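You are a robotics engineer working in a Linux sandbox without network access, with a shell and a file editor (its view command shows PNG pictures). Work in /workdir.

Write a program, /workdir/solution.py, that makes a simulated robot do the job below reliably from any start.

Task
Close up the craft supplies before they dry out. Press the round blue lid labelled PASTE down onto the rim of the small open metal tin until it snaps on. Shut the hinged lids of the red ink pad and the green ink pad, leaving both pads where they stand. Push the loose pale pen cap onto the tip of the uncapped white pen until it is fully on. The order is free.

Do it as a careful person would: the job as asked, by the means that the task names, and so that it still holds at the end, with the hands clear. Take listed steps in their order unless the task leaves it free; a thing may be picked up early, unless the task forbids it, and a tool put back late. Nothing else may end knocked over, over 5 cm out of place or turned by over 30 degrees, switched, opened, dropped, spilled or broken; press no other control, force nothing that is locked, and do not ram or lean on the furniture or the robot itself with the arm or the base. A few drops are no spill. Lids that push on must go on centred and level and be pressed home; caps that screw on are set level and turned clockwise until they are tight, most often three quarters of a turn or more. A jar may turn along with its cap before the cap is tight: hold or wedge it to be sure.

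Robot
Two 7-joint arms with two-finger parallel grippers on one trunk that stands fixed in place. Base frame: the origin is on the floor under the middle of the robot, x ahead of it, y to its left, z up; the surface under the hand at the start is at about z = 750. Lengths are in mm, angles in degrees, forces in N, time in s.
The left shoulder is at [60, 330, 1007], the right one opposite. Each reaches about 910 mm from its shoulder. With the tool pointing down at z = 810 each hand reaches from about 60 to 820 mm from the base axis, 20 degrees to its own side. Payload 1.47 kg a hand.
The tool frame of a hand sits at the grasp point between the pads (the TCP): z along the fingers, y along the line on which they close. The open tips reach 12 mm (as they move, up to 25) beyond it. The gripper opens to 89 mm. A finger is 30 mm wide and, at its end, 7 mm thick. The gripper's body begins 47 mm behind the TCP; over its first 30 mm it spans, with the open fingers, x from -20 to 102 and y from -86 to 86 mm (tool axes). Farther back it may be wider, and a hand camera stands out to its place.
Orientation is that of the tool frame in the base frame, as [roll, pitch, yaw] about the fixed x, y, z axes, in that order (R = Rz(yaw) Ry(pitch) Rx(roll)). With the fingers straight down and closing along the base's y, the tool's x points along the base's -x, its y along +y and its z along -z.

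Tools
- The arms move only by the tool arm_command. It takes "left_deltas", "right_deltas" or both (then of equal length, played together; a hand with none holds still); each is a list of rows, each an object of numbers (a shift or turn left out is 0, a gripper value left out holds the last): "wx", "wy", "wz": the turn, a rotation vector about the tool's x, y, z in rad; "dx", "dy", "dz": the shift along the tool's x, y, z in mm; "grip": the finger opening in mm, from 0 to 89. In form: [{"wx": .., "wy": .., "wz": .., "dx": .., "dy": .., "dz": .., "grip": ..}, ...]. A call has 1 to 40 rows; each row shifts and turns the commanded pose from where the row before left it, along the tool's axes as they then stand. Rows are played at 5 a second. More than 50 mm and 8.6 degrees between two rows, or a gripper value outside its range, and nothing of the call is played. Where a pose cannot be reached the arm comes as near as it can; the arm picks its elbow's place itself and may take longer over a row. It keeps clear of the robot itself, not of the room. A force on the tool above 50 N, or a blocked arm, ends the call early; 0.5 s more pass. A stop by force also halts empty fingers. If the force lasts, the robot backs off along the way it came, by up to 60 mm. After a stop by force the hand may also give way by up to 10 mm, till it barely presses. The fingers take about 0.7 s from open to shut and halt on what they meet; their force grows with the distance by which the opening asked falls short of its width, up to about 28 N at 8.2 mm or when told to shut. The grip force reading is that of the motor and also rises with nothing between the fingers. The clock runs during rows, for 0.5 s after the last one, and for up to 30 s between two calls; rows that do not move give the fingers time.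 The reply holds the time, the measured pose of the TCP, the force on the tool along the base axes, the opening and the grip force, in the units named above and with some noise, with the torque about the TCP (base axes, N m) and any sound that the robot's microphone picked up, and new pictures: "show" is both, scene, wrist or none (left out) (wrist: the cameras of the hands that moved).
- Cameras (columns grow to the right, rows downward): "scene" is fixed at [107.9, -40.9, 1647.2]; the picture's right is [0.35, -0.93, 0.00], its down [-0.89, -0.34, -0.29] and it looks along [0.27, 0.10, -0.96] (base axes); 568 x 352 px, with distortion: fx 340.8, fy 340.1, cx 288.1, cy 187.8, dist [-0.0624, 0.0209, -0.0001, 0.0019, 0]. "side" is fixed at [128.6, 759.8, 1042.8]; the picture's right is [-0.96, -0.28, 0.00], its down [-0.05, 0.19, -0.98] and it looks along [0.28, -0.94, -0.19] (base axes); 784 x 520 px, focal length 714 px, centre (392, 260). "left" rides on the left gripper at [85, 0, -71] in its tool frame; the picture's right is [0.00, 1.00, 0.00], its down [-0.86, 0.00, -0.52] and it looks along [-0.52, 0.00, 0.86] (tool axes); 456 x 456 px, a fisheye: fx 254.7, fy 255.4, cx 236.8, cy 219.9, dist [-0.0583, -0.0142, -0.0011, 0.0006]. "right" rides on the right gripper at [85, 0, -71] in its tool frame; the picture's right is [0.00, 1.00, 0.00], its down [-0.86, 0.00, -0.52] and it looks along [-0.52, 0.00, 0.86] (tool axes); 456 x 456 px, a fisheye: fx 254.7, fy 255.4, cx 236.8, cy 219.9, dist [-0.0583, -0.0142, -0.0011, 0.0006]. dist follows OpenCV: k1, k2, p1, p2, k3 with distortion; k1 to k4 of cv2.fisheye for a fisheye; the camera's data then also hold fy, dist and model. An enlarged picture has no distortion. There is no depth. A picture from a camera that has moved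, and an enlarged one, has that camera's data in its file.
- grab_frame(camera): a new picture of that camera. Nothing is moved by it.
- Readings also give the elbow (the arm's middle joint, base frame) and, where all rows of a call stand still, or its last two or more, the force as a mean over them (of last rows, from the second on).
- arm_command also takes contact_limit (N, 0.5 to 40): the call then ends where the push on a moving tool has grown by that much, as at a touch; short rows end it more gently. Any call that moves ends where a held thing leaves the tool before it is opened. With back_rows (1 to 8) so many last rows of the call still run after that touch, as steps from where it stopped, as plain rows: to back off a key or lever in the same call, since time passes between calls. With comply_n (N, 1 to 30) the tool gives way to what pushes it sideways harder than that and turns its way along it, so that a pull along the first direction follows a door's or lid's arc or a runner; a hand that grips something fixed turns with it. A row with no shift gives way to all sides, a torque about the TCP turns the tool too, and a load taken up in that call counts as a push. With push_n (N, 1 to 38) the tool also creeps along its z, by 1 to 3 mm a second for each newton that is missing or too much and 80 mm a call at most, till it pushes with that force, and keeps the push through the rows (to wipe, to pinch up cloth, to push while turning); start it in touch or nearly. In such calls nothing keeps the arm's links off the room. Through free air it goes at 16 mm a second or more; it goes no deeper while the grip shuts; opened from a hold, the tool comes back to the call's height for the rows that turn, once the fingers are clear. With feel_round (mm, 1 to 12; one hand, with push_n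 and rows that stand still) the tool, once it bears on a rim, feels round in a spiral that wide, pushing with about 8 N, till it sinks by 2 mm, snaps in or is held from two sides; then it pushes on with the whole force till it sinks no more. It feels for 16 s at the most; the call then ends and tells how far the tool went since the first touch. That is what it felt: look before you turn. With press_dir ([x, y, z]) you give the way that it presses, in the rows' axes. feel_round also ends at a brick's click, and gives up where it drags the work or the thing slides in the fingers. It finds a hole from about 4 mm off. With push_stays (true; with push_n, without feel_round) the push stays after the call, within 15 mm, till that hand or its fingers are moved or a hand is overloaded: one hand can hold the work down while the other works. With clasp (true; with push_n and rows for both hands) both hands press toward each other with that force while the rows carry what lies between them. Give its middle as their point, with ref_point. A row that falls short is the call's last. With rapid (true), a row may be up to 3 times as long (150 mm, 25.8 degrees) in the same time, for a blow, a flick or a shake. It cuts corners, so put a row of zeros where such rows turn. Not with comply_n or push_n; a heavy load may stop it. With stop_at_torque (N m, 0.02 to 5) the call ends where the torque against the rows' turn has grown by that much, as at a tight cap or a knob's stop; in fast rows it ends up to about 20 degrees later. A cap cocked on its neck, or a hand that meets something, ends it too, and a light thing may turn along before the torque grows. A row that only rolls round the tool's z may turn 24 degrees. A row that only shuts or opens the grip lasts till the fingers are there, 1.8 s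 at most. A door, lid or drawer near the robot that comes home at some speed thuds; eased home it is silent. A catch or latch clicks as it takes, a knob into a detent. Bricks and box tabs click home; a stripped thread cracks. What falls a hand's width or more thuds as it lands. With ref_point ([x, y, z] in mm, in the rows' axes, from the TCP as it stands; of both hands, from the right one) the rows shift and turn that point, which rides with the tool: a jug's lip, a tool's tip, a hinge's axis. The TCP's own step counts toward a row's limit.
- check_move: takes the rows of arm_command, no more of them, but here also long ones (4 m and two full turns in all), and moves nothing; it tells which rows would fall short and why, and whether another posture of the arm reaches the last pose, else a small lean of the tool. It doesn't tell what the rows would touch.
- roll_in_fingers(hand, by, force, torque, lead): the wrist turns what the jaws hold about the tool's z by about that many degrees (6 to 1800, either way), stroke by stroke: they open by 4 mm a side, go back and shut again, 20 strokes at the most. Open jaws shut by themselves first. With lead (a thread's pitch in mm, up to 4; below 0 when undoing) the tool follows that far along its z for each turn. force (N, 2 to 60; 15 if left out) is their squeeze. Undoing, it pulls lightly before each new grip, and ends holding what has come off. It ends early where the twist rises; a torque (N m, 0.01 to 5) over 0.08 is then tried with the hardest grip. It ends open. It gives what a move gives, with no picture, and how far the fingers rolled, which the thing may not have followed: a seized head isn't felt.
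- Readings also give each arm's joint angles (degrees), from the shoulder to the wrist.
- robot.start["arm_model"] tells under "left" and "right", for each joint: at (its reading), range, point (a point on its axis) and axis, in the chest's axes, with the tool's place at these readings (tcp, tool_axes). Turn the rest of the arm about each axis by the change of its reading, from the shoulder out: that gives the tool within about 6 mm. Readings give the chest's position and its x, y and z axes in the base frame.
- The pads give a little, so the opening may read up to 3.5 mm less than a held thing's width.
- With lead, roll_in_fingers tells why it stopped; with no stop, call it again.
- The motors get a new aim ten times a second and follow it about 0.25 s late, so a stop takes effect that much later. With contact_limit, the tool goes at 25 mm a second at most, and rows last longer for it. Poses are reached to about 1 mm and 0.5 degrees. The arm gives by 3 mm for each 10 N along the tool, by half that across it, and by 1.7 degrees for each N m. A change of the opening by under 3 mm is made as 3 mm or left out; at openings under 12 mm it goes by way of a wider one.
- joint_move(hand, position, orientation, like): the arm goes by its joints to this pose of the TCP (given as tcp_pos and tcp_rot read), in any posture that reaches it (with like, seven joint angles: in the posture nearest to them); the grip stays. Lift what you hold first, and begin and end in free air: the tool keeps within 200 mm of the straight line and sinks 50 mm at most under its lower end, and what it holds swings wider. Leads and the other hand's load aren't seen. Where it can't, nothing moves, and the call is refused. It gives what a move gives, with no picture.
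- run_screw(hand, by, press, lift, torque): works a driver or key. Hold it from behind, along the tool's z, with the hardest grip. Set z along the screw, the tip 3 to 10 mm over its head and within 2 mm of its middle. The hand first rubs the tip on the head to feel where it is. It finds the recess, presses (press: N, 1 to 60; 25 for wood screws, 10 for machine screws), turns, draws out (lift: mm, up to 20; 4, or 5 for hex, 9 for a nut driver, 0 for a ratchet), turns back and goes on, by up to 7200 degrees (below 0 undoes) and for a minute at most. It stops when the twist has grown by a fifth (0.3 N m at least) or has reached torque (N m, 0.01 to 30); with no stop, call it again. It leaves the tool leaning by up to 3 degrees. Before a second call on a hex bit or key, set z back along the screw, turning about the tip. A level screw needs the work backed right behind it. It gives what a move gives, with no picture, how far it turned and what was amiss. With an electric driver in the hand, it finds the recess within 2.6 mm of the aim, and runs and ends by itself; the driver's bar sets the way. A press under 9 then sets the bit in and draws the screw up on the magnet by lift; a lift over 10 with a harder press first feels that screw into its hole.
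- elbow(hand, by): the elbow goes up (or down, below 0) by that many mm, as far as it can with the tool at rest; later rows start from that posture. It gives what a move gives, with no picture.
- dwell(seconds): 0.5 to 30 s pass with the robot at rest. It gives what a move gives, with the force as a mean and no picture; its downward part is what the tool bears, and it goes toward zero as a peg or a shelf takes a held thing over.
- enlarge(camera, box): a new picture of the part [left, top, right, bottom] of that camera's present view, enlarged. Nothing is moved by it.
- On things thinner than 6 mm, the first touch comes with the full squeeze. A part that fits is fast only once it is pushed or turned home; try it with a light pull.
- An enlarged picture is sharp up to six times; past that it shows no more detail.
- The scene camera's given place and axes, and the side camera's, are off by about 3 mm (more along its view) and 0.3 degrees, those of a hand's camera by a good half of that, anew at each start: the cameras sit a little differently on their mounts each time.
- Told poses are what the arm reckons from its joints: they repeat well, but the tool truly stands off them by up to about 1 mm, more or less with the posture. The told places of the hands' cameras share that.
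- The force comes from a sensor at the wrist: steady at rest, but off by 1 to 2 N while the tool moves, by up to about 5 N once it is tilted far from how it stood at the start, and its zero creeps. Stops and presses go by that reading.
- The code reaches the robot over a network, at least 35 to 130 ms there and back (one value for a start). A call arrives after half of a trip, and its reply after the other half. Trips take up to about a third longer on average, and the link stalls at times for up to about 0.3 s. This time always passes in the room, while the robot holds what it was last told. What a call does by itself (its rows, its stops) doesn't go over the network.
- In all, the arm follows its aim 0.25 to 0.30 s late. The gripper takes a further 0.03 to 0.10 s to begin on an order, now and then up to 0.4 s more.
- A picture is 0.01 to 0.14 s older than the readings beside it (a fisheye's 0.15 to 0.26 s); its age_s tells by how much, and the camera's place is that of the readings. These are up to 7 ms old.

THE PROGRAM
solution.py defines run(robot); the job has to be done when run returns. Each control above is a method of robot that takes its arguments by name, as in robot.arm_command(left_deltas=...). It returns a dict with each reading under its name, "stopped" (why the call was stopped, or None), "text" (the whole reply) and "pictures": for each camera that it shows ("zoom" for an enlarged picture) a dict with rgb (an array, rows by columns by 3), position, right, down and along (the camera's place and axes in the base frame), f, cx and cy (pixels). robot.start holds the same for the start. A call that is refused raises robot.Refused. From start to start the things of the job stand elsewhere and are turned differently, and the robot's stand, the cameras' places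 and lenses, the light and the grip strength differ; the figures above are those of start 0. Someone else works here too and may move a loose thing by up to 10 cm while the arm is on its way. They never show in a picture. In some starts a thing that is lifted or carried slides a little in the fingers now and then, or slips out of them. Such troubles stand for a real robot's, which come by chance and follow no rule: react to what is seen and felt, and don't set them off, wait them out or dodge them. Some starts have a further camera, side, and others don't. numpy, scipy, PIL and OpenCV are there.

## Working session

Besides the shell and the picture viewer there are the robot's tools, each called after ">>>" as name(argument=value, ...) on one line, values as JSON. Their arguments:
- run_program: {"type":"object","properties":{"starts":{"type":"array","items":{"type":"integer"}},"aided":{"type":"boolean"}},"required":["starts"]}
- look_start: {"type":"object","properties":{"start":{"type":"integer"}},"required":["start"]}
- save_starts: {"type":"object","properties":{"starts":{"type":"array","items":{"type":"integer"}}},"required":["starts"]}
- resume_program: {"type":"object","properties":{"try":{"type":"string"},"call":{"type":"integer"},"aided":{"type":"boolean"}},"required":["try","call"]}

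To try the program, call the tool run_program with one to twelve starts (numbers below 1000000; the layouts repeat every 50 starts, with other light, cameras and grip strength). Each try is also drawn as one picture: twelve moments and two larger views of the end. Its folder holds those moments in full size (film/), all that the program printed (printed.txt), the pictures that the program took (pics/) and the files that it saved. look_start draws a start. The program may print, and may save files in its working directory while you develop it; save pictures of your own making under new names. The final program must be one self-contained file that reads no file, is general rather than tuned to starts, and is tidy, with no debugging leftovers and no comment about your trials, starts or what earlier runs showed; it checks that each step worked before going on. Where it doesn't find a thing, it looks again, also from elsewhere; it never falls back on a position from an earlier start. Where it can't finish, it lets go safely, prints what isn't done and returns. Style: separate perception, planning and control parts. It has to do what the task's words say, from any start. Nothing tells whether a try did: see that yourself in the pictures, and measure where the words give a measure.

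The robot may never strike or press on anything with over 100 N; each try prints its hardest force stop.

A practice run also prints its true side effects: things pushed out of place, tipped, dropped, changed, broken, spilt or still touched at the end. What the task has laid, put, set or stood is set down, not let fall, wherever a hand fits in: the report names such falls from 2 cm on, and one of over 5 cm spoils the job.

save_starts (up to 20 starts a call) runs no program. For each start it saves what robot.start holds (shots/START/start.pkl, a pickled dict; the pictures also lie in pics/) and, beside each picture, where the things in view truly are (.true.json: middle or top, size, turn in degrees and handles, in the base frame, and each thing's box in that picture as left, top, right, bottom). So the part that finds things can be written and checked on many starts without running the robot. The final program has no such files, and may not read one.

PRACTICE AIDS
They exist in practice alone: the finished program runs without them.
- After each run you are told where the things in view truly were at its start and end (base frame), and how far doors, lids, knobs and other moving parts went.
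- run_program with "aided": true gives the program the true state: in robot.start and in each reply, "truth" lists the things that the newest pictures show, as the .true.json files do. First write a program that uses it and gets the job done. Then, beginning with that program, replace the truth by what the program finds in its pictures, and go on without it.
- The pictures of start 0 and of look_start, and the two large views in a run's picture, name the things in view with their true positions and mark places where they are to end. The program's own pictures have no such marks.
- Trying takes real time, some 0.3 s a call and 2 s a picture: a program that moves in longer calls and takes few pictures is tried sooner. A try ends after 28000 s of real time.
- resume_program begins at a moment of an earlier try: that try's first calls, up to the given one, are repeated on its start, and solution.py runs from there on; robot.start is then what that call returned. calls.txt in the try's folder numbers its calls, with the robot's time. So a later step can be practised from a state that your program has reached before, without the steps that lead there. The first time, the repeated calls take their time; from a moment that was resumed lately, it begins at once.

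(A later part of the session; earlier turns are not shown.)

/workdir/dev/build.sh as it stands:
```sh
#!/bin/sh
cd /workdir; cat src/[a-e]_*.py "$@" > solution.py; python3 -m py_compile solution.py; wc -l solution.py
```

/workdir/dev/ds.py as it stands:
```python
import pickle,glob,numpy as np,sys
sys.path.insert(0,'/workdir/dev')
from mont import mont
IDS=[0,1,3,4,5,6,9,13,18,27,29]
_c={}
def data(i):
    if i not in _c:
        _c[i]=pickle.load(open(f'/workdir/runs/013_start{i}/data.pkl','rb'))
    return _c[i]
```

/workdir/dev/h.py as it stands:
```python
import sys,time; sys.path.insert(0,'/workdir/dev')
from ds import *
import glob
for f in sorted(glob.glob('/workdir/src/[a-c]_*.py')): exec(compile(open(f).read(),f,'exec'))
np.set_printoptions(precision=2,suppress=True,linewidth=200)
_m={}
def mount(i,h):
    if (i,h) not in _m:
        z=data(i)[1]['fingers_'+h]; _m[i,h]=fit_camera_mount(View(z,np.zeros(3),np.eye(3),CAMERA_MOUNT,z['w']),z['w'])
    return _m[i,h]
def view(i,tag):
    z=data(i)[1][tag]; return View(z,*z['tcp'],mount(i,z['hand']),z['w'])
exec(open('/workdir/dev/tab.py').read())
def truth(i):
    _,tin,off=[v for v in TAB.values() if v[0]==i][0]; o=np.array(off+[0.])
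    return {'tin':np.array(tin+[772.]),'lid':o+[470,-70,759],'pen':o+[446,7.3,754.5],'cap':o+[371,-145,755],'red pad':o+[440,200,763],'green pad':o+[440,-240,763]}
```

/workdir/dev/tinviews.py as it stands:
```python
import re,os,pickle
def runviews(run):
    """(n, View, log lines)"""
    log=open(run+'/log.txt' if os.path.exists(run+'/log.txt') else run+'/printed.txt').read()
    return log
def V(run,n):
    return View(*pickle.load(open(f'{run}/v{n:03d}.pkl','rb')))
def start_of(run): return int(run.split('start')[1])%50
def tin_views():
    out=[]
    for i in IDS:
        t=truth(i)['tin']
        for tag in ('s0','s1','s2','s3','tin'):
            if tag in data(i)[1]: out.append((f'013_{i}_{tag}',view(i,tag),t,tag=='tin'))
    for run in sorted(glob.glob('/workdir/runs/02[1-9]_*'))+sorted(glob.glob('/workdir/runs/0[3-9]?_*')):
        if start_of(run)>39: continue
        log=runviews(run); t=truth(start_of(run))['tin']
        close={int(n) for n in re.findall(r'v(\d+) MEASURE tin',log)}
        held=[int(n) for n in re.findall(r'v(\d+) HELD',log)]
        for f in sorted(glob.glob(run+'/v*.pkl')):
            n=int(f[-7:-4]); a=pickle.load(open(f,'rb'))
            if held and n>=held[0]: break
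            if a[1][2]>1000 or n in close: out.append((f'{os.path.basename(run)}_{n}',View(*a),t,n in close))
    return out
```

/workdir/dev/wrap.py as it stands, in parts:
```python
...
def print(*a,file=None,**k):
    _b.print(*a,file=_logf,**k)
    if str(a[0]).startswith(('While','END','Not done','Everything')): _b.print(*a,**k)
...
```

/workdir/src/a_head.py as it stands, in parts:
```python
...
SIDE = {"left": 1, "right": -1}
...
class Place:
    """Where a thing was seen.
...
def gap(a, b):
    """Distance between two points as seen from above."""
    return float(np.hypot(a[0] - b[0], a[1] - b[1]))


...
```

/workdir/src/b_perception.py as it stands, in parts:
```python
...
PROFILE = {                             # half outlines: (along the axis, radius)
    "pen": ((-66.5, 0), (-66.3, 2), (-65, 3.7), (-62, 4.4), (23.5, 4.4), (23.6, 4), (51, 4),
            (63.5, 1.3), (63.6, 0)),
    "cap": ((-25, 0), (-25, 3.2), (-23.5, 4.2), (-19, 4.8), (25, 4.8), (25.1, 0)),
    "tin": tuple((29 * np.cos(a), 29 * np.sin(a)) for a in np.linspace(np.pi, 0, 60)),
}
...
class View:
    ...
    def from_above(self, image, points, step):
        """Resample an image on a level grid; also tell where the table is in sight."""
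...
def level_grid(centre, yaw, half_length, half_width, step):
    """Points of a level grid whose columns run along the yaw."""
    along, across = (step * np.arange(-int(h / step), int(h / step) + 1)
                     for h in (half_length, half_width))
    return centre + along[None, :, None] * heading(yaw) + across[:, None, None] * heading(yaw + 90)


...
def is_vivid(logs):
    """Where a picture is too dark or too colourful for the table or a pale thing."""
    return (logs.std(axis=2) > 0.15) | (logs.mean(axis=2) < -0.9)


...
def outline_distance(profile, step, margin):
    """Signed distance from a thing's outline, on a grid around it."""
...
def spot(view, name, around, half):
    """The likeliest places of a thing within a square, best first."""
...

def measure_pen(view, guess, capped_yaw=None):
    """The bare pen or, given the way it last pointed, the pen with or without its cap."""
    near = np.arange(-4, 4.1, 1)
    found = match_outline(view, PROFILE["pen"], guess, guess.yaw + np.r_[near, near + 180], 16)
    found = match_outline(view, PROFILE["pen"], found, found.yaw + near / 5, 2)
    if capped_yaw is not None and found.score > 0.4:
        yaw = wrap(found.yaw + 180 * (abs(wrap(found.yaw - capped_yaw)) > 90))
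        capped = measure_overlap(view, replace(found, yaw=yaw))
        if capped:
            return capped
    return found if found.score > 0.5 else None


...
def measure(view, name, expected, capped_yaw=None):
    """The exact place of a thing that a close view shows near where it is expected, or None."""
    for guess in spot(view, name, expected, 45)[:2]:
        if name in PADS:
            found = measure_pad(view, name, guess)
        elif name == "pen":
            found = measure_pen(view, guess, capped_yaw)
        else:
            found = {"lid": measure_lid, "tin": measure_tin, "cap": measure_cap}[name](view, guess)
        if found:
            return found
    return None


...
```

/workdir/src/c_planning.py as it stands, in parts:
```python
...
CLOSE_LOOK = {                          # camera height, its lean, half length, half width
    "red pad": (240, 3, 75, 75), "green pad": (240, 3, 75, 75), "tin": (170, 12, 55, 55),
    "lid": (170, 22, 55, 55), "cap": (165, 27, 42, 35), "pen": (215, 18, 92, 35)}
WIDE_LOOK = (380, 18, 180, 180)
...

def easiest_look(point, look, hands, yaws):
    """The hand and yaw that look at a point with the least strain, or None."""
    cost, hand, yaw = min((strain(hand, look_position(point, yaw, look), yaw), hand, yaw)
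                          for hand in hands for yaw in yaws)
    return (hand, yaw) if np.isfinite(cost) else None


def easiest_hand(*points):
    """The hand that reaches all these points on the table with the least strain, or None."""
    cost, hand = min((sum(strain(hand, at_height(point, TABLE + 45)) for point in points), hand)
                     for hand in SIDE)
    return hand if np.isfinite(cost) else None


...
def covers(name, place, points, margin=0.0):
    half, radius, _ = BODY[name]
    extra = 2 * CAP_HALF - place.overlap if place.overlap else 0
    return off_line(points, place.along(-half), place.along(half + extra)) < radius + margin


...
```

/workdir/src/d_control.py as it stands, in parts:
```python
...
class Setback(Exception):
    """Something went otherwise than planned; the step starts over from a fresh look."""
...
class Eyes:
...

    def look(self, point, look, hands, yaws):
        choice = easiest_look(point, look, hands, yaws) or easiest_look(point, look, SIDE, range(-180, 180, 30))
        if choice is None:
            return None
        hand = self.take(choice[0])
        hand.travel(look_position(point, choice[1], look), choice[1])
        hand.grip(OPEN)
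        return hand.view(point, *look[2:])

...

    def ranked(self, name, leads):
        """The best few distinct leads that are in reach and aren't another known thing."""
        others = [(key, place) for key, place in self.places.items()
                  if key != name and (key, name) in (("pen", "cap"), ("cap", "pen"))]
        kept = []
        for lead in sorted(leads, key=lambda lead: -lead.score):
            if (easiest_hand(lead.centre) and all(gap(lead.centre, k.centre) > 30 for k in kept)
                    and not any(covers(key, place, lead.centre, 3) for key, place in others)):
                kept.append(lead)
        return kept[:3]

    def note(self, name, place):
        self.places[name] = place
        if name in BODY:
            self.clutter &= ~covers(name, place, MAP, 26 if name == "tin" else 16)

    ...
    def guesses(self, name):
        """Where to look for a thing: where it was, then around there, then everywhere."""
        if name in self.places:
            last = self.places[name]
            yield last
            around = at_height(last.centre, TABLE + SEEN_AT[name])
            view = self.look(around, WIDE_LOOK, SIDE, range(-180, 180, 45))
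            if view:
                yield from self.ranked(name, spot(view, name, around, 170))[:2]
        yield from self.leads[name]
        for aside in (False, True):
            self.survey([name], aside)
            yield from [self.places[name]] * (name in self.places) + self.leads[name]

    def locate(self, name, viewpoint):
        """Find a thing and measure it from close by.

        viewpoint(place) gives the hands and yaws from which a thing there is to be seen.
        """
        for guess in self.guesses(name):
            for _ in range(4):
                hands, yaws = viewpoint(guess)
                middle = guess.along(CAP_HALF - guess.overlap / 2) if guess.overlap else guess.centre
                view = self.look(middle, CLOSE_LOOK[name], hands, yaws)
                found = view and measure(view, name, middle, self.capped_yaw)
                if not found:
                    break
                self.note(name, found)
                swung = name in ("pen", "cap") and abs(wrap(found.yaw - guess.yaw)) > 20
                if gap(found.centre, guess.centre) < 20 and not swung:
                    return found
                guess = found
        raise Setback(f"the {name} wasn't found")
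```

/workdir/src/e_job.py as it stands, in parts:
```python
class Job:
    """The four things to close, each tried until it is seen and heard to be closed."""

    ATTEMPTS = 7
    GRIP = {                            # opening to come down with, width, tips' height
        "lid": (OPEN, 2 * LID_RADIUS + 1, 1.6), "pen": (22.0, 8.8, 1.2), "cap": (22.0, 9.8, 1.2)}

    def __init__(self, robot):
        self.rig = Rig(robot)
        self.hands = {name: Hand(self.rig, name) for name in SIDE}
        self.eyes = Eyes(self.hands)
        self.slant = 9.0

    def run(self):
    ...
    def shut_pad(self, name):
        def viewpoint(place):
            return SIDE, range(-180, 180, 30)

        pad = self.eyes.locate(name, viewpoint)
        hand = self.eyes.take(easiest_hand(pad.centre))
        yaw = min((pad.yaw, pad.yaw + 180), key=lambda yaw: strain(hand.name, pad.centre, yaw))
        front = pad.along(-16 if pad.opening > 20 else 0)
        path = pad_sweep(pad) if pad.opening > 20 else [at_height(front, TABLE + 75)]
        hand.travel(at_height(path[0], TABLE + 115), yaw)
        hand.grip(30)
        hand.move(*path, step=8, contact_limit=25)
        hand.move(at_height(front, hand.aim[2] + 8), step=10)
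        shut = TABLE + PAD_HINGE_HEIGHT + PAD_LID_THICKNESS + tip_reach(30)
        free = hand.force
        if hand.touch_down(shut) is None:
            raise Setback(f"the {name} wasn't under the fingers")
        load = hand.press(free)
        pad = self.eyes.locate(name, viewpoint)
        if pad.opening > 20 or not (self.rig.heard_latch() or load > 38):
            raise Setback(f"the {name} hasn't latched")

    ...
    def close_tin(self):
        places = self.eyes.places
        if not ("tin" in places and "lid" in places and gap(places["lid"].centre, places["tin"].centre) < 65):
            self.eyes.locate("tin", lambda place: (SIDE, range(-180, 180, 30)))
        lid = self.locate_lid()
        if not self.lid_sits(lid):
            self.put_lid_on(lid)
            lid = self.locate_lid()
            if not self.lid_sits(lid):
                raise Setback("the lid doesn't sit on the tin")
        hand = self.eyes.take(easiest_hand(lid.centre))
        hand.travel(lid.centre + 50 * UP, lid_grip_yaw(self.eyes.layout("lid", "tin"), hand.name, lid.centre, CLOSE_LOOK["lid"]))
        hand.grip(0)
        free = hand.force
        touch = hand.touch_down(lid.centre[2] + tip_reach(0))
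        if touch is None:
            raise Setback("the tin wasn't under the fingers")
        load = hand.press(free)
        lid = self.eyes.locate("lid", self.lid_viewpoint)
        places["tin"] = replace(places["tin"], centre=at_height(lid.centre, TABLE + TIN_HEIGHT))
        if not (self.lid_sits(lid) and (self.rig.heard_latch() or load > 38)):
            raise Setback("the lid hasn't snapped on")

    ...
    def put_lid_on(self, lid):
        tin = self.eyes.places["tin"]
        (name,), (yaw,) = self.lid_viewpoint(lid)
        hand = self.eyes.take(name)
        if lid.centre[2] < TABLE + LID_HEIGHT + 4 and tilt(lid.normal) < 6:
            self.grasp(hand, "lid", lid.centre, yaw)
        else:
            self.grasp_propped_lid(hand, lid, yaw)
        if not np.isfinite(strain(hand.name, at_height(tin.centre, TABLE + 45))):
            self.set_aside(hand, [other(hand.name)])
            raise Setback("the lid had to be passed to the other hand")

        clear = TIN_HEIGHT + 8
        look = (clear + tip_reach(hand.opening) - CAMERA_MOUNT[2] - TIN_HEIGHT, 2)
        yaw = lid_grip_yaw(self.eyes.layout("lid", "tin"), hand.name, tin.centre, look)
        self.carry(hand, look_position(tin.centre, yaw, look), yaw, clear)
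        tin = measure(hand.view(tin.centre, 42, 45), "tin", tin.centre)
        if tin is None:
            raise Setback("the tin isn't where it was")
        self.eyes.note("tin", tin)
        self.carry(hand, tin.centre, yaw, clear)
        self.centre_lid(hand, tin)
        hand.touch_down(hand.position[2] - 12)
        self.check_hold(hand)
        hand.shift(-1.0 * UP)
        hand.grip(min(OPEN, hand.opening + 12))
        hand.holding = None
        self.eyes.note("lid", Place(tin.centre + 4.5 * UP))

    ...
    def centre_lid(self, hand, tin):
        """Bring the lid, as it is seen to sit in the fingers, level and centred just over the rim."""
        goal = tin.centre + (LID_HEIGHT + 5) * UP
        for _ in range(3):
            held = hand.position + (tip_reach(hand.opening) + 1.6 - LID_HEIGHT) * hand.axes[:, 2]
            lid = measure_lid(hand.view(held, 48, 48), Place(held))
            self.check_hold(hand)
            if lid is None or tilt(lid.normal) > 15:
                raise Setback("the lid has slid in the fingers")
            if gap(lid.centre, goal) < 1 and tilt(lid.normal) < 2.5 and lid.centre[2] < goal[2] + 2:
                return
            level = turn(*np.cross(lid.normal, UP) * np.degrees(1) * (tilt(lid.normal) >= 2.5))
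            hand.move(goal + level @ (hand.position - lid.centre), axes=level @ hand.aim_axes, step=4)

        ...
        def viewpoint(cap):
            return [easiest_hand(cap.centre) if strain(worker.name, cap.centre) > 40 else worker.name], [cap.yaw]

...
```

View /tmp/m.png

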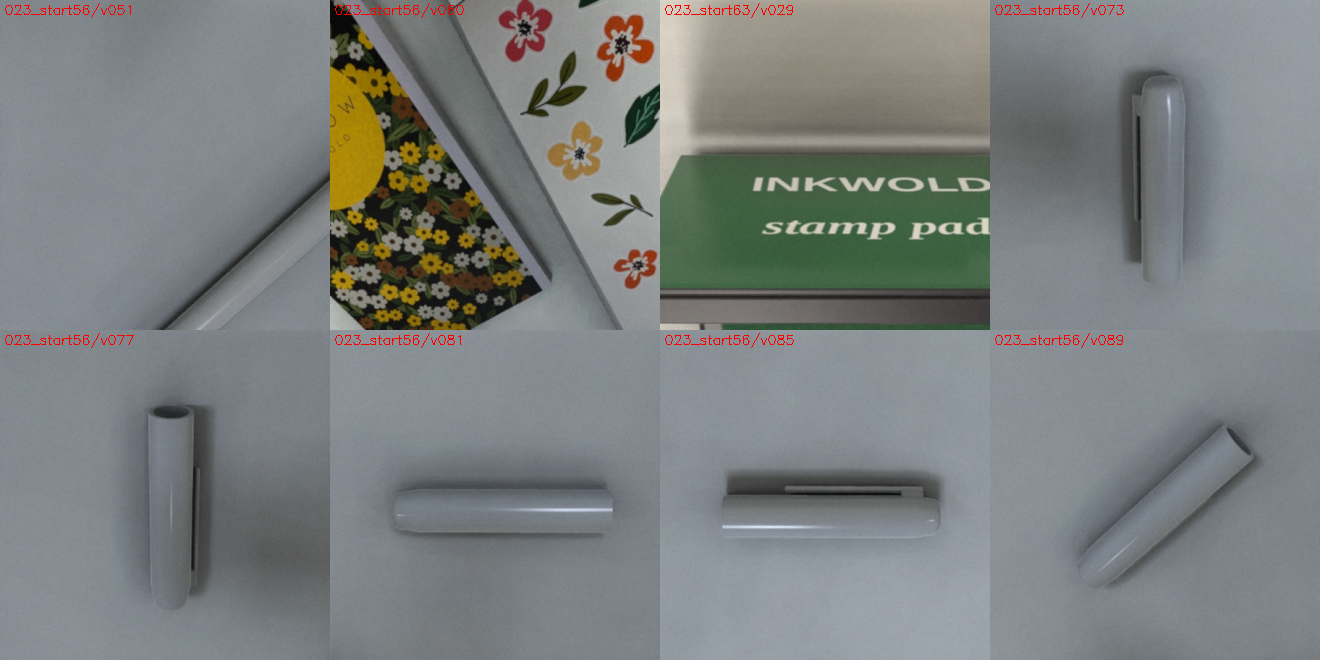

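```bash
cd /workdir; python3 - <<'E'
s=open('src/b_perception.py').read()
s=s.replace('''def measure_pen(view, guess''','''def lies_free(view, name, place):
    """Whether a pale thing is in sight with bare table around it, unlike the edge of something else."""
    distance = outline_distance(PROFILE[name], 1.0, 12)
    grid = level_grid(place.centre, place.yaw, *(np.array(distance.shape[::-1]) // 2), 1.0)
    logs, seen = view.from_above(np.log(view.rgb), grid, 1.0)
    return (is_vivid(logs) | ~seen)[distance < 12].mean() < 0.2


def measure_pen(view, guess''')
s=s.replace('''            found = {"lid": measure_lid, "tin": measure_tin, "cap": measure_cap}[name](view, guess)
        if found:
''','''            found = {"lid": measure_lid, "tin": measure_tin, "cap": measure_cap}[name](view, guess)
        if found and (name not in ("pen", "cap") or lies_free(view, name, found)):
''')
open('src/b_perception.py','w').write(s)
E
cat > dev/t4.py <<'E'
exec(open('/workdir/dev/h.py').read()); exec(open('/workdir/dev/tinviews.py').read())
def share(view,name,place):
    distance = outline_distance(PROFILE[name], 1.0, 12)
    grid = level_grid(place.centre, place.yaw, *(np.array(distance.shape[::-1]) // 2), 1.0)
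    logs, seen = view.from_above(np.log(view.rgb), grid, 1.0)
    return round(is_vivid(logs)[distance<12].mean(),2), round((~seen)[distance < 12].mean(),2)
for run in sorted(glob.glob('runs/02[123]*')):
    for n,name,e,c,y,s in re.findall(r'v(\d+) MEASURE (pen|cap) (\[.*?\]) -> (\[.*?\]) y(\S+) s(\S+)',runviews(run)):
        v=V(run,int(n)); p=Place(np.array(eval(c)),float(y)); sp=spot(v,name,np.array(eval(e)),45)
        print(run[5:],n,name,s,*share(v,name,p),[round(q.score,2) for q in sp][:1])
E
python3 dev/t4.py | column -c 200
```

```text
bash: column: command not found
Exception ignored on flushing sys.stdout:
BrokenPipeError: [Errno 32] Broken pipe
```

```bash
cd /workdir; python3 dev/t4.py | paste - - - 
```

```text
021_start0 117 pen 0.66 0.0 0.0 [0.69]	021_start0 122 pen 0.64 0.0 0.0 [0.69]	021_start0 126 cap 0.70 0.01 0.0 [0.52]
021_start0 144 pen 0.91 0.02 0.0 [0.57]	021_start0 184 pen 0.70 0.0 0.0 [0.63]	021_start1 115 pen 0.75 0.0 0.0 [0.7]
021_start1 120 pen 0.74 0.0 0.0 [0.71]	021_start1 124 cap 0.72 0.0 0.0 [0.54]	021_start1 142 pen 0.90 0.02 0.0 [0.57]
021_start1 183 pen 0.68 0.0 0.0 [0.64]	022_start10 116 pen 0.73 0.0 0.0 [0.72]	022_start10 121 pen 0.67 0.0 0.0 [0.71]
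022_start10 144 pen 0.70 0.0 0.0 [0.71]	022_start10 148 cap 0.71 0.0 0.0 [0.56]	022_start10 167 pen 0.91 0.01 0.0 [0.59]
022_start10 208 pen 0.70 0.0 0.0 [0.62]	022_start13 204 pen 0.74 0.0 0.0 [0.71]	022_start13 210 pen 0.71 0.0 0.0 [0.7]
022_start13 228 pen 0.75 0.0 0.0 [0.65]	022_start13 232 cap 0.71 0.01 0.0 [0.51]	022_start13 250 pen 0.90 0.01 0.0 [0.54]
022_start13 291 pen 0.75 0.0 0.0 [0.59]	022_start18 114 pen 0.76 0.0 0.0 [0.72]	022_start18 119 pen 0.69 0.0 0.0 [0.72]
022_start18 123 cap 0.71 0.0 0.0 [0.53]	022_start18 141 pen 0.88 0.02 0.0 [0.58]	022_start18 184 pen 0.72 0.0 0.0 [0.64]
022_start25 113 pen 0.74 0.0 0.0 [0.71]	022_start25 118 pen 0.67 0.0 0.0 [0.7]	022_start25 122 cap 0.71 0.0 0.0 [0.55]
022_start25 140 pen 0.91 0.02 0.0 [0.55]	022_start25 183 pen 0.69 0.0 0.0 [0.61]	022_start27 114 pen 0.73 0.0 0.0 [0.72]
022_start27 119 pen 0.69 0.0 0.0 [0.71]	022_start27 142 pen 0.73 0.0 0.0 [0.74]	022_start27 146 cap 0.71 0.0 0.0 [0.52]
022_start27 165 pen 0.91 0.01 0.0 [0.59]	022_start27 208 pen 0.73 0.0 0.0 [0.63]	022_start5 244 pen 0.77 0.0 0.0 [0.72]
022_start5 250 pen 0.71 0.0 0.0 [0.71]	022_start5 254 cap 0.73 0.0 0.0 [0.51]	022_start5 272 pen 0.91 0.02 0.0 [0.55]
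022_start5 314 pen 0.73 0.0 0.0 [0.68]	023_start56 051 cap 0.58 0.04 0.32 [0.39]	023_start56 060 pen 0.63 0.28 0.0 [0.44]
023_start56 073 cap 0.69 0.01 0.0 [0.53]	023_start56 077 cap 0.73 0.01 0.0 [0.55]	023_start56 081 cap 0.74 0.0 0.01 [0.64]
023_start56 089 cap 0.60 0.0 0.0 [0.68]	023_start56 094 cap 0.71 0.01 0.0 [0.55]	023_start63 029 cap 0.68 0.2 0.1 [0.31]
023_start63 051 cap 0.59 0.03 0.33 [0.38]	023_start63 077 cap 0.70 0.0 0.0 [0.53]	023_start63 081 cap 0.72 0.01 0.0 [0.52]
023_start63 085 cap 0.75 0.0 0.0 [0.66]	023_start63 093 cap 0.58 0.0 0.0 [0.68]	023_start63 098 cap 0.71 0.02 0.0 [0.54]
```

```bash
cd /workdir; python3 - <<'E'
s=open('src/b_perception.py').read()
s=s.replace("[distance < 12].mean() < 0.2\n","[distance < 12].mean() < 0.15\n")
open('src/b_perception.py','w').write(s)
s=open('src/d_control.py').read()
a=s.index('    def ranked(self'); b=s.index('    def note(self')
s=s[:a]+'''    def ranked(self, name, leads):
        """The best few distinct leads that are in reach."""
        kept = []
        for lead in sorted(leads, key=lambda lead: -lead.score):
            if (easiest_hand(lead.centre) and not self.is_the_pen(name, lead)
                    and all(gap(lead.centre, better.centre) > 30 for better in kept)):
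                kept.append(lead)
        return kept[:3]

    def is_the_pen(self, name, place):
        """Whether what looks like the cap is a stretch of the pen's barrel."""
        return name == "cap" and "pen" in self.places and covers("pen", self.places["pen"], place.centre, 3)

'''+s[b:]
s=s.replace('''                if not found:
                    break
''','''                if not found or self.is_the_pen(name, found):
                    break
''')
open('src/d_control.py','w').write(s)
s=open('src/e_job.py').read()
s=s.replace('''        if not ("tin" in places and "lid" in places and gap(places["lid"].centre, places["tin"].centre) < 65):
            self.eyes.locate("tin", lambda place: (SIDE, range(-180, 180, 30)))
''','''        if not self.tin_found:
            self.eyes.locate("tin", from_any_side)
            self.tin_found = True
''')
s=s.replace('''        if tin is None:
            raise Setback("the tin isn't''','''        if tin is None:
            self.tin_found = False
            raise Setback("the tin isn't''')
s=s.replace('''        self.slant = 9.0
''','''        self.tin_found = False
        self.slant = 9.0                # how far the pen has to point sideways for both arms to fit
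''')
s=s.replace('''        def viewpoint(place):
            return SIDE, range(-180, 180, 30)

        pad = self.eyes.locate(name, viewpoint)
''','''        pad = self.eyes.locate(name)
''').replace('''        pad = self.eyes.locate(name, viewpoint)
        if pad.opening''','''        pad = self.eyes.locate(name)
        if pad.opening''').replace('self.eyes.locate("tin", from_any_side)','self.eyes.locate("tin")')
open('src/e_job.py','w').write(s)
s=open('src/d_control.py').read()
s=s.replace('''    def look(self, point, look, hands, yaws):
        choice = easiest_look(point, look, hands, yaws) or easiest_look(point, look, SIDE, range(-180, 180, 30))
''','''    def look(self, point, look, *viewpoint):
        """A view of a point, if possible by one of the given hands at one of the given yaws; or None."""
        choice = easiest_look(point, look, *viewpoint) or easiest_look(point, look)
''').replace("self.look(around, WIDE_LOOK, SIDE, range(-180, 180, 45))","self.look(around, WIDE_LOOK)")
s=s.replace("    def locate(self, name, viewpoint):","    def locate(self, name, viewpoint=lambda place: ()):")
s=s.replace('''                hands, yaws = viewpoint(guess)
''','').replace("self.look(middle, CLOSE_LOOK[name], hands, yaws)","self.look(middle, CLOSE_LOOK[name], *viewpoint(guess))")
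open('src/d_control.py','w').write(s)
s=open('src/c_planning.py').read()
s=s.replace("def easiest_look(point, look, hands, yaws):","def easiest_look(point, look, hands=tuple(SIDE), yaws=range(-180, 180, 30)):")
open('src/c_planning.py','w').write(s)
E
grep -A24 "v167 MEASURE" runs/022_start13/log.txt | cut -c1-170; grep -h "heard: snap" runs/022*/log.txt | cut -c1-170
```

```text
   v167 MEASURE tin [268.0, 2.0, 772.0] -> [268.2, 3.3, 772.0] y0.0 s0.84 o0 ov0 n[0.0, 0.0]  T[269.0, 2.0, 761.0] y146.0 t0
#168 278s R carry<put_lid_on<close_tin         [268.0, 4.7, 804.0] y-169.9 F[-0.3, 0.3, 0.0] w69.2 
   v169 HELD [268.0, 4.7, 792.5] [268.0, 4.8, 793.5] y0.0 s0.89 o0 ov0 n[0.5, -0.0]  T[268.0, 4.0, 788.0] y-110.0 t0
#170 279s R centre_lid<put_lid_on<close_tin    [267.7, 4.4, 796.7] y-169.9 F[0.1, -0.1, 0.0] w69.2 
   v171 HELD [267.7, 4.4, 785.2] [267.4, 4.5, 786.0] y0.0 s0.89 o0 ov0 n[0.6, -0.0]  T[268.0, 4.0, 780.0] y-110.0 t0
#172 281s R centre_lid<put_lid_on<close_tin    [267.8, 4.5, 796.9] y-169.9 F[0.2, 0.0, 0.0] w69.2 
   v173 HELD [267.8, 4.5, 785.4] [267.5, 4.6, 786.2] y0.0 s0.88 o0 ov0 n[0.5, -0.0]  T[268.0, 4.0, 780.0] y-110.0 t0
#174 282s R centre_lid<put_lid_on<close_tin    [267.8, 4.5, 796.9] y-169.9 F[0.0, -0.1, 0.0] w69.2 
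#175 283s R touch_down<put_lid_on<close_tin    [267.9, 4.4, 791.8] y-169.9 F[-0.1, 0.4, 0.2] w69.2 
#176 284s R touch_down<put_lid_on<close_tin    [269.0, 3.9, 788.3] y-169.9 F[0.1, 0.2, 0.1] w69.2 CONTACT
#177 285s R touch_down<put_lid_on<close_tin    [268.6, 4.7, 788.2] y-169.9 F[0.1, -0.5, 3.0] w69.2 
#178 286s R put_lid_on<close_tin               [268.9, 5.1, 788.1] y-169.9 F[0.3, -0.1, 4.3] w69.2 
#179 288s R grip<put_lid_on<close_tin          [268.8, 5.0, 788.2] y-169.9 F[0.2, 0.4, 0.4] w81.2 
#180 289s R rise<lift_clear<travel<park        [268.4, 4.1, 850.7] y-169.9 F[0.0, 0.1, 0.0] w81.2 
#181 291s R lift_clear<travel<park<take        [268.6, 4.4, 929.8] y-169.9 F[0.0, 0.6, 0.1] w81.2 
#182 293s R swing<travel<park<take             [380.6, -398.8, 960.3] y160.1 F[0.1, 0.3, -0.1] w81.2 q[-12, -28, 0, 144, 0, 63, 8] 
#183 295s L swing<travel<look<locate           [252.6, 5.6, 930.0] y170.1 F[0.2, 0.1, -0.1] w88.8 q[57, -15, 2, 139, 1, 56, 49] 
#184 297s L travel<look<locate<locate_lid      [252.3, 6.0, 875.7] y170.2 F[0.2, 0.0, -0.2] w88.8 
   v185 MEASURE lid [268.0, 3.0, 776.0] -> [268.7, 5.2, 776.0] y0.0 s0.97 o0 ov0 n[0.7, -0.2]  T[269.0, 5.0, 772.0] y-110.0 t0
#186 298s L travel<close_tin                   [268.6, 5.2, 825.9] y170.1 F[0.2, -0.1, -0.1] w88.8 
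#187 300s L grip<close_tin                     [268.5, 5.2, 825.9] y170.1 F[0.3, 0.0, -0.2] w0.0 
#188 302s L touch_down<close_tin               [268.5, 5.0, 806.9] y170.1 F[0.1, 0.0, -0.2] w0.0 
#189 304s L touch_down<close_tin               [269.0, 4.7, 800.9] y170.1 F[0.4, -0.4, 0.1] w0.0 CONTACT
#190 305s L touch_down<close_tin               [269.1, 4.5, 800.7] y170.1 F[0.3, -0.2, 2.1] w0.0 
#191 306s L press<close_tin                    [269.3, 3.9, 800.5] y170.1 F[-0.4, 1.0, 6.6] w0.0 
#105 158s R press<close_tin                    [596.9, -26.2, 798.8] y-149.9 F[-0.8, -0.6, 22.8] w0.0 heard: snap
#195 297s R advance<push_home<push_cap_on<cap_pen [474.9, -11.1, 777.2] y160.4 F[8.0, -2.8, 0.8] w9.7 oF[-6.1, 2.1, 2.2] heard: snap
#194 309s L press<close_tin                    [269.1, 4.4, 799.2] y170.1 F[-1.0, 1.8, 12.8] w0.0 heard: snap
#278 433s R advance<push_home<push_cap_on<cap_pen [464.3, -57.6, 777.6] y161.0 F[8.0, -2.9, 0.9] w9.6 oF[-6.2, 2.6, 1.9] heard: snap
#104 172s L press<close_tin                    [450.5, 236.5, 799.0] y100.1 F[-1.4, 0.5, 17.2] w0.0 heard: snap
#168 272s R advance<push_home<push_cap_on<cap_pen [495.8, -53.3, 777.2] y168.0 F[8.9, -1.5, 0.1] w9.5 oF[-7.7, 1.8, 3.0] heard: snap
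#103 155s L press<close_tin                    [710.9, 57.8, 799.3] y130.0 F[-1.1, 0.3, 20.0] w0.0 heard: snap
#170 254s R advance<push_home<push_cap_on<cap_pen [542.0, -4.6, 778.5] y168.1 F[14.6, -3.0, 0.0] w9.6 oF[-12.1, 3.3, 5.7] heard: snap
#102 165s R press<close_tin                    [541.3, -33.6, 798.0] y-149.9 F[-2.4, -0.5, 22.3] w0.0 heard: snap
#195 307s R advance<push_home<push_cap_on<cap_pen [421.7, -13.0, 776.4] y160.0 F[10.1, -3.6, 0.6] w9.6 oF[-8.1, 2.9, 3.1] heard: snap
#301 456s R advance<push_home<push_cap_on<cap_pen [445.2, -2.9, 777.7] y167.5 F[12.0, -1.8, -1.7] w12.0 oF[-10.3, 2.8, 4.6] heard: snap
```

```bash
cd /workdir; sed -i 's/hand.move(goal + level @ (hand.position - lid.centre), axes/hand.move(goal + level @ (hand.aim - lid.centre), axes/' src/e_job.py; grep -A56 "v254 MEASURE" runs/022_start5/log.txt | cut -c1-150 | grep -v " L "; grep -h "grip<close_on" runs/022*/log.txt | cut -c1-150 | grep -v "w6"
```

```text
   v254 MEASURE cap [320.0, -144.0, 755.0] -> [321.0, -145.5, 755.0] y90.0 s0.73 o0 ov0 n[0.0, 0.0]  T[321.0, -145.0, 755.0] y-180.0 t90
#255 391s R travel<grasp<bring_cap<cap_pen     [320.8, -153.3, 812.8] y89.8 F[0.4, 0.2, -0.2] w88.3 
#256 392s R grip<grasp<bring_cap<cap_pen       [320.6, -153.5, 812.6] y89.8 F[0.4, 0.4, -0.3] w22.3 
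#257 394s R touch_down<grasp<bring_cap<cap_pen [321.1, -153.1, 782.0] y89.8 F[0.4, 0.3, -0.4] w22.1 
#258 396s R touch_down<grasp<bring_cap<cap_pen [321.1, -153.0, 775.5] y89.8 F[0.4, 0.3, 0.2] w22.1 CONTACT
#259 397s R touch_down<grasp<bring_cap<cap_pen [321.2, -153.0, 775.5] y89.8 F[-0.3, -0.1, 2.5] w22.1 
#260 398s R grasp<bring_cap<cap_pen            [321.2, -153.2, 776.5] y89.8 F[0.5, 0.2, -0.3] w22.3 
#261 399s R grip<close_on<grasp<bring_cap      [321.2, -153.2, 776.5] y89.8 F[0.3, 0.2, -0.3] w11.5 
#262 400s R rise<carry<bring_cap<cap_pen       [320.9, -153.2, 793.3] y89.8 F[0.6, 0.2, -0.4] w11.5 
#263 402s R turn_to<carry<bring_cap<cap_pen    [321.1, -153.3, 793.3] y168.0 F[0.5, 0.3, -0.3] w12.0 
#264 406s R carry<bring_cap<cap_pen            [498.6, -13.2, 793.0] y168.1 F[0.3, 0.2, -0.4] w12.0 
#265 407s R pivot<bring_cap<cap_pen            [492.4, -11.3, 799.8] y168.1 F[0.4, 0.4, -0.4] w12.0 
#266 409s R touch_down<bring_cap<cap_pen       [492.0, -11.8, 789.1] y168.1 F[0.7, 0.3, -0.2] w12.0 
#267 411s R touch_down<bring_cap<cap_pen       [492.4, -11.5, 782.3] y168.1 F[0.8, 0.3, 0.2] w12.0 CONTACT
#268 412s R touch_down<bring_cap<cap_pen       [492.4, -11.5, 782.2] y168.1 F[0.5, -0.4, 2.3] w12.0 
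#269 413s R bring_cap<cap_pen                  [492.1, -11.5, 783.2] y168.1 F[0.5, 0.3, -0.4] w12.0 
   v272 MEASURE pen [395.0, 8.0, 754.0] -> [396.4, 7.2, 754.5] y-11.6 s0.91 o0 ov0 n[0.0, 0.0]  T[396.0, 8.0, 754.0] y-102.0 t90
#279 430s R pivot<thread<push_cap_on<cap_pen   [492.4, -11.4, 783.4] y168.1 F[0.3, 0.2, -0.2] w12.0 oF[-0.2, 0.3, -0.3] 
#280 431s R advance<thread<push_cap_on<cap_pen [489.1, -10.9, 783.4] y168.1 F[0.7, 0.2, -0.1] w12.0 oF[-0.3, 0.1, -0.4] 
#281 432s R advance<thread<push_cap_on<cap_pen [486.2, -10.3, 783.3] y168.1 F[0.8, 0.1, -0.3] w12.0 oF[-0.3, 0.2, -0.3] 
#282 433s R advance<thread<push_cap_on<cap_pen [483.8, -9.4, 783.2] y168.1 F[0.6, 0.3, -0.2] w12.0 oF[-0.3, 0.2, -0.3] 
#283 434s R advance<thread<push_cap_on<cap_pen [480.4, -9.0, 783.1] y168.1 F[0.6, 0.2, -0.4] w12.0 oF[-0.3, 0.2, -0.2] 
#284 435s R advance<thread<push_cap_on<cap_pen [477.4, -8.9, 783.3] y168.1 F[0.4, 0.2, -0.2] w12.0 oF[-0.3, 0.2, -0.3] 
#285 437s R advance<thread<push_cap_on<cap_pen [474.3, -8.0, 782.8] y168.0 F[0.6, 0.0, -0.3] w12.0 oF[-0.3, 0.1, -0.2] 
#286 438s R advance<thread<push_cap_on<cap_pen [473.5, -7.3, 782.9] y168.1 F[0.5, 0.0, -0.3] w12.0 oF[-0.4, 0.2, -0.3] 
#287 439s R advance<thread<push_cap_on<cap_pen [471.7, -7.2, 783.3] y168.0 F[2.5, -0.2, 0.2] w12.0 oF[-2.5, 0.4, -0.5] 
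#288 440s R pivot<thread<push_cap_on<cap_pen   [474.7, -7.7, 775.8] y168.1 F[0.5, 0.3, -0.1] w12.0 oF[0.3, 0.1, -0.3] 
#289 441s R advance<thread<push_cap_on<cap_pen [472.9, -6.8, 775.9] y168.1 F[0.2, 0.1, -0.1] w12.0 oF[0.4, 0.1, -0.2] 
#290 442s R advance<push_home<push_cap_on<cap_pen [470.5, -6.5, 775.9] y168.1 F[0.7, 0.3, -0.3] w12.0 oF[0.3, 0.1, -0.3] 
#291 444s R advance<push_home<push_cap_on<cap_pen [466.8, -5.9, 775.7] y168.1 F[0.3, 0.1, -0.3] w12.0 oF[0.4, 0.2, -0.2] 
#292 445s R advance<push_home<push_cap_on<cap_pen [464.2, -5.9, 775.7] y168.1 F[0.6, -0.1, -0.2] w12.0 oF[0.4, 0.2, -0.3] 
#293 446s R advance<push_home<push_cap_on<cap_pen [461.1, -5.0, 775.9] y168.1 F[0.3, -0.1, 0.0] w12.0 oF[0.3, 0.2, -0.2] 
#294 447s R advance<push_home<push_cap_on<cap_pen [458.2, -4.4, 775.5] y168.1 F[0.6, 0.1, -0.3] w12.0 oF[0.4, 0.1, -0.3] 
#295 448s R advance<push_home<push_cap_on<cap_pen [455.4, -3.7, 775.8] y168.1 F[0.5, -0.2, -0.6] w12.0 oF[0.4, 0.2, -0.2] 
#296 450s R advance<push_home<push_cap_on<cap_pen [452.6, -2.8, 776.0] y168.1 F[1.0, 0.1, -0.4] w12.0 oF[-0.1, 0.2, -0.2] 
#297 451s R advance<push_home<push_cap_on<cap_pen [451.1, -3.2, 776.2] y168.0 F[3.4, -0.4, -0.5] w12.0 oF[-2.5, 0.9, 0.4] 
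#298 452s R advance<push_home<push_cap_on<cap_pen [450.0, -3.2, 776.7] y167.8 F[5.9, -1.2, -0.5] w12.0 oF[-4.5, 1.5, 1.7] 
#299 453s R advance<push_home<push_cap_on<cap_pen [448.4, -3.1, 777.3] y167.7 F[8.7, -1.9, -0.6] w12.0 oF[-6.6, 1.8, 2.8] 
#300 454s R advance<push_home<push_cap_on<cap_pen [447.4, -3.2, 777.6] y167.6 F[10.6, -2.0, -0.5] w12.0 oF[-8.3, 2.3, 3.7] 
#301 456s R advance<push_home<push_cap_on<cap_pen [445.2, -2.9, 777.7] y167.5 F[12.0, -1.8, -1.7] w12.0 oF[-10.3, 2.8, 4.6] heard: snap
#302 457s R push_home<push_cap_on<cap_pen      [444.7, -2.6, 777.8] y167.5 F[13.7, -2.9, -1.2] w12.0 oF[-11.2, 3.2, 5.2] 
#303 458s R relax<push_cap_on<cap_pen          [447.9, -3.1, 776.5] y167.7 F[6.3, -0.6, -1.5] w12.0 oF[-5.7, 1.2, 1.1] 
#306 462s R grip<release<cap_pen               [444.5, -1.4, 776.0] y168.1 F[0.5, 0.2, -0.6] w23.5 
#307 463s R rise<release<cap_pen               [444.2, -1.5, 819.9] y168.1 F[0.4, 0.1, -0.5] w23.5 
#131 203s L grip<close_on<grasp<make_room      [444.9, 8.2, 776.2] y168.5 F[0.4, -0.2, -0.2] w8.6 
#155 238s R grip<close_on<grasp<bring_cap      [370.2, -153.9, 776.0] y89.9 F[0.1, -0.2, 0.2] w11.2 
#217 346s R grip<close_on<grasp<make_room      [395.3, -41.2, 775.9] y168.9 F[0.1, 0.3, 0.2] w8.8 
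#239 376s R grip<close_on<grasp<bring_cap      [320.9, -203.0, 777.4] y90.0 F[-0.4, -0.2, 2.8] w9.6 
#130 213s R grip<close_on<grasp<bring_cap      [370.1, -203.7, 777.1] y90.1 F[-0.4, -0.2, 2.1] w9.5 
#129 195s R grip<close_on<grasp<bring_cap      [420.8, -153.7, 777.1] y90.0 F[0.7, 0.1, 2.4] w9.6 
#129 211s L grip<close_on<grasp<make_room      [394.4, 6.6, 775.9] y168.5 F[-0.2, 0.1, -0.2] w8.9 
#153 245s R grip<close_on<grasp<bring_cap      [319.6, -152.8, 776.4] y90.0 F[0.0, 1.0, 2.0] w9.6 
#261 399s R grip<close_on<grasp<bring_cap      [321.2, -153.2, 776.5] y89.8 F[0.3, 0.2, -0.3] w11.5 
```

```bash
cd /workdir; sed -i 's/"cap": (22.0, 9.8, 1.2)/"cap": (22.0, 10.5, 1.2)/' src/e_job.py; dev/build.sh dev/wrap.py
```

```text
1483 solution.py
```

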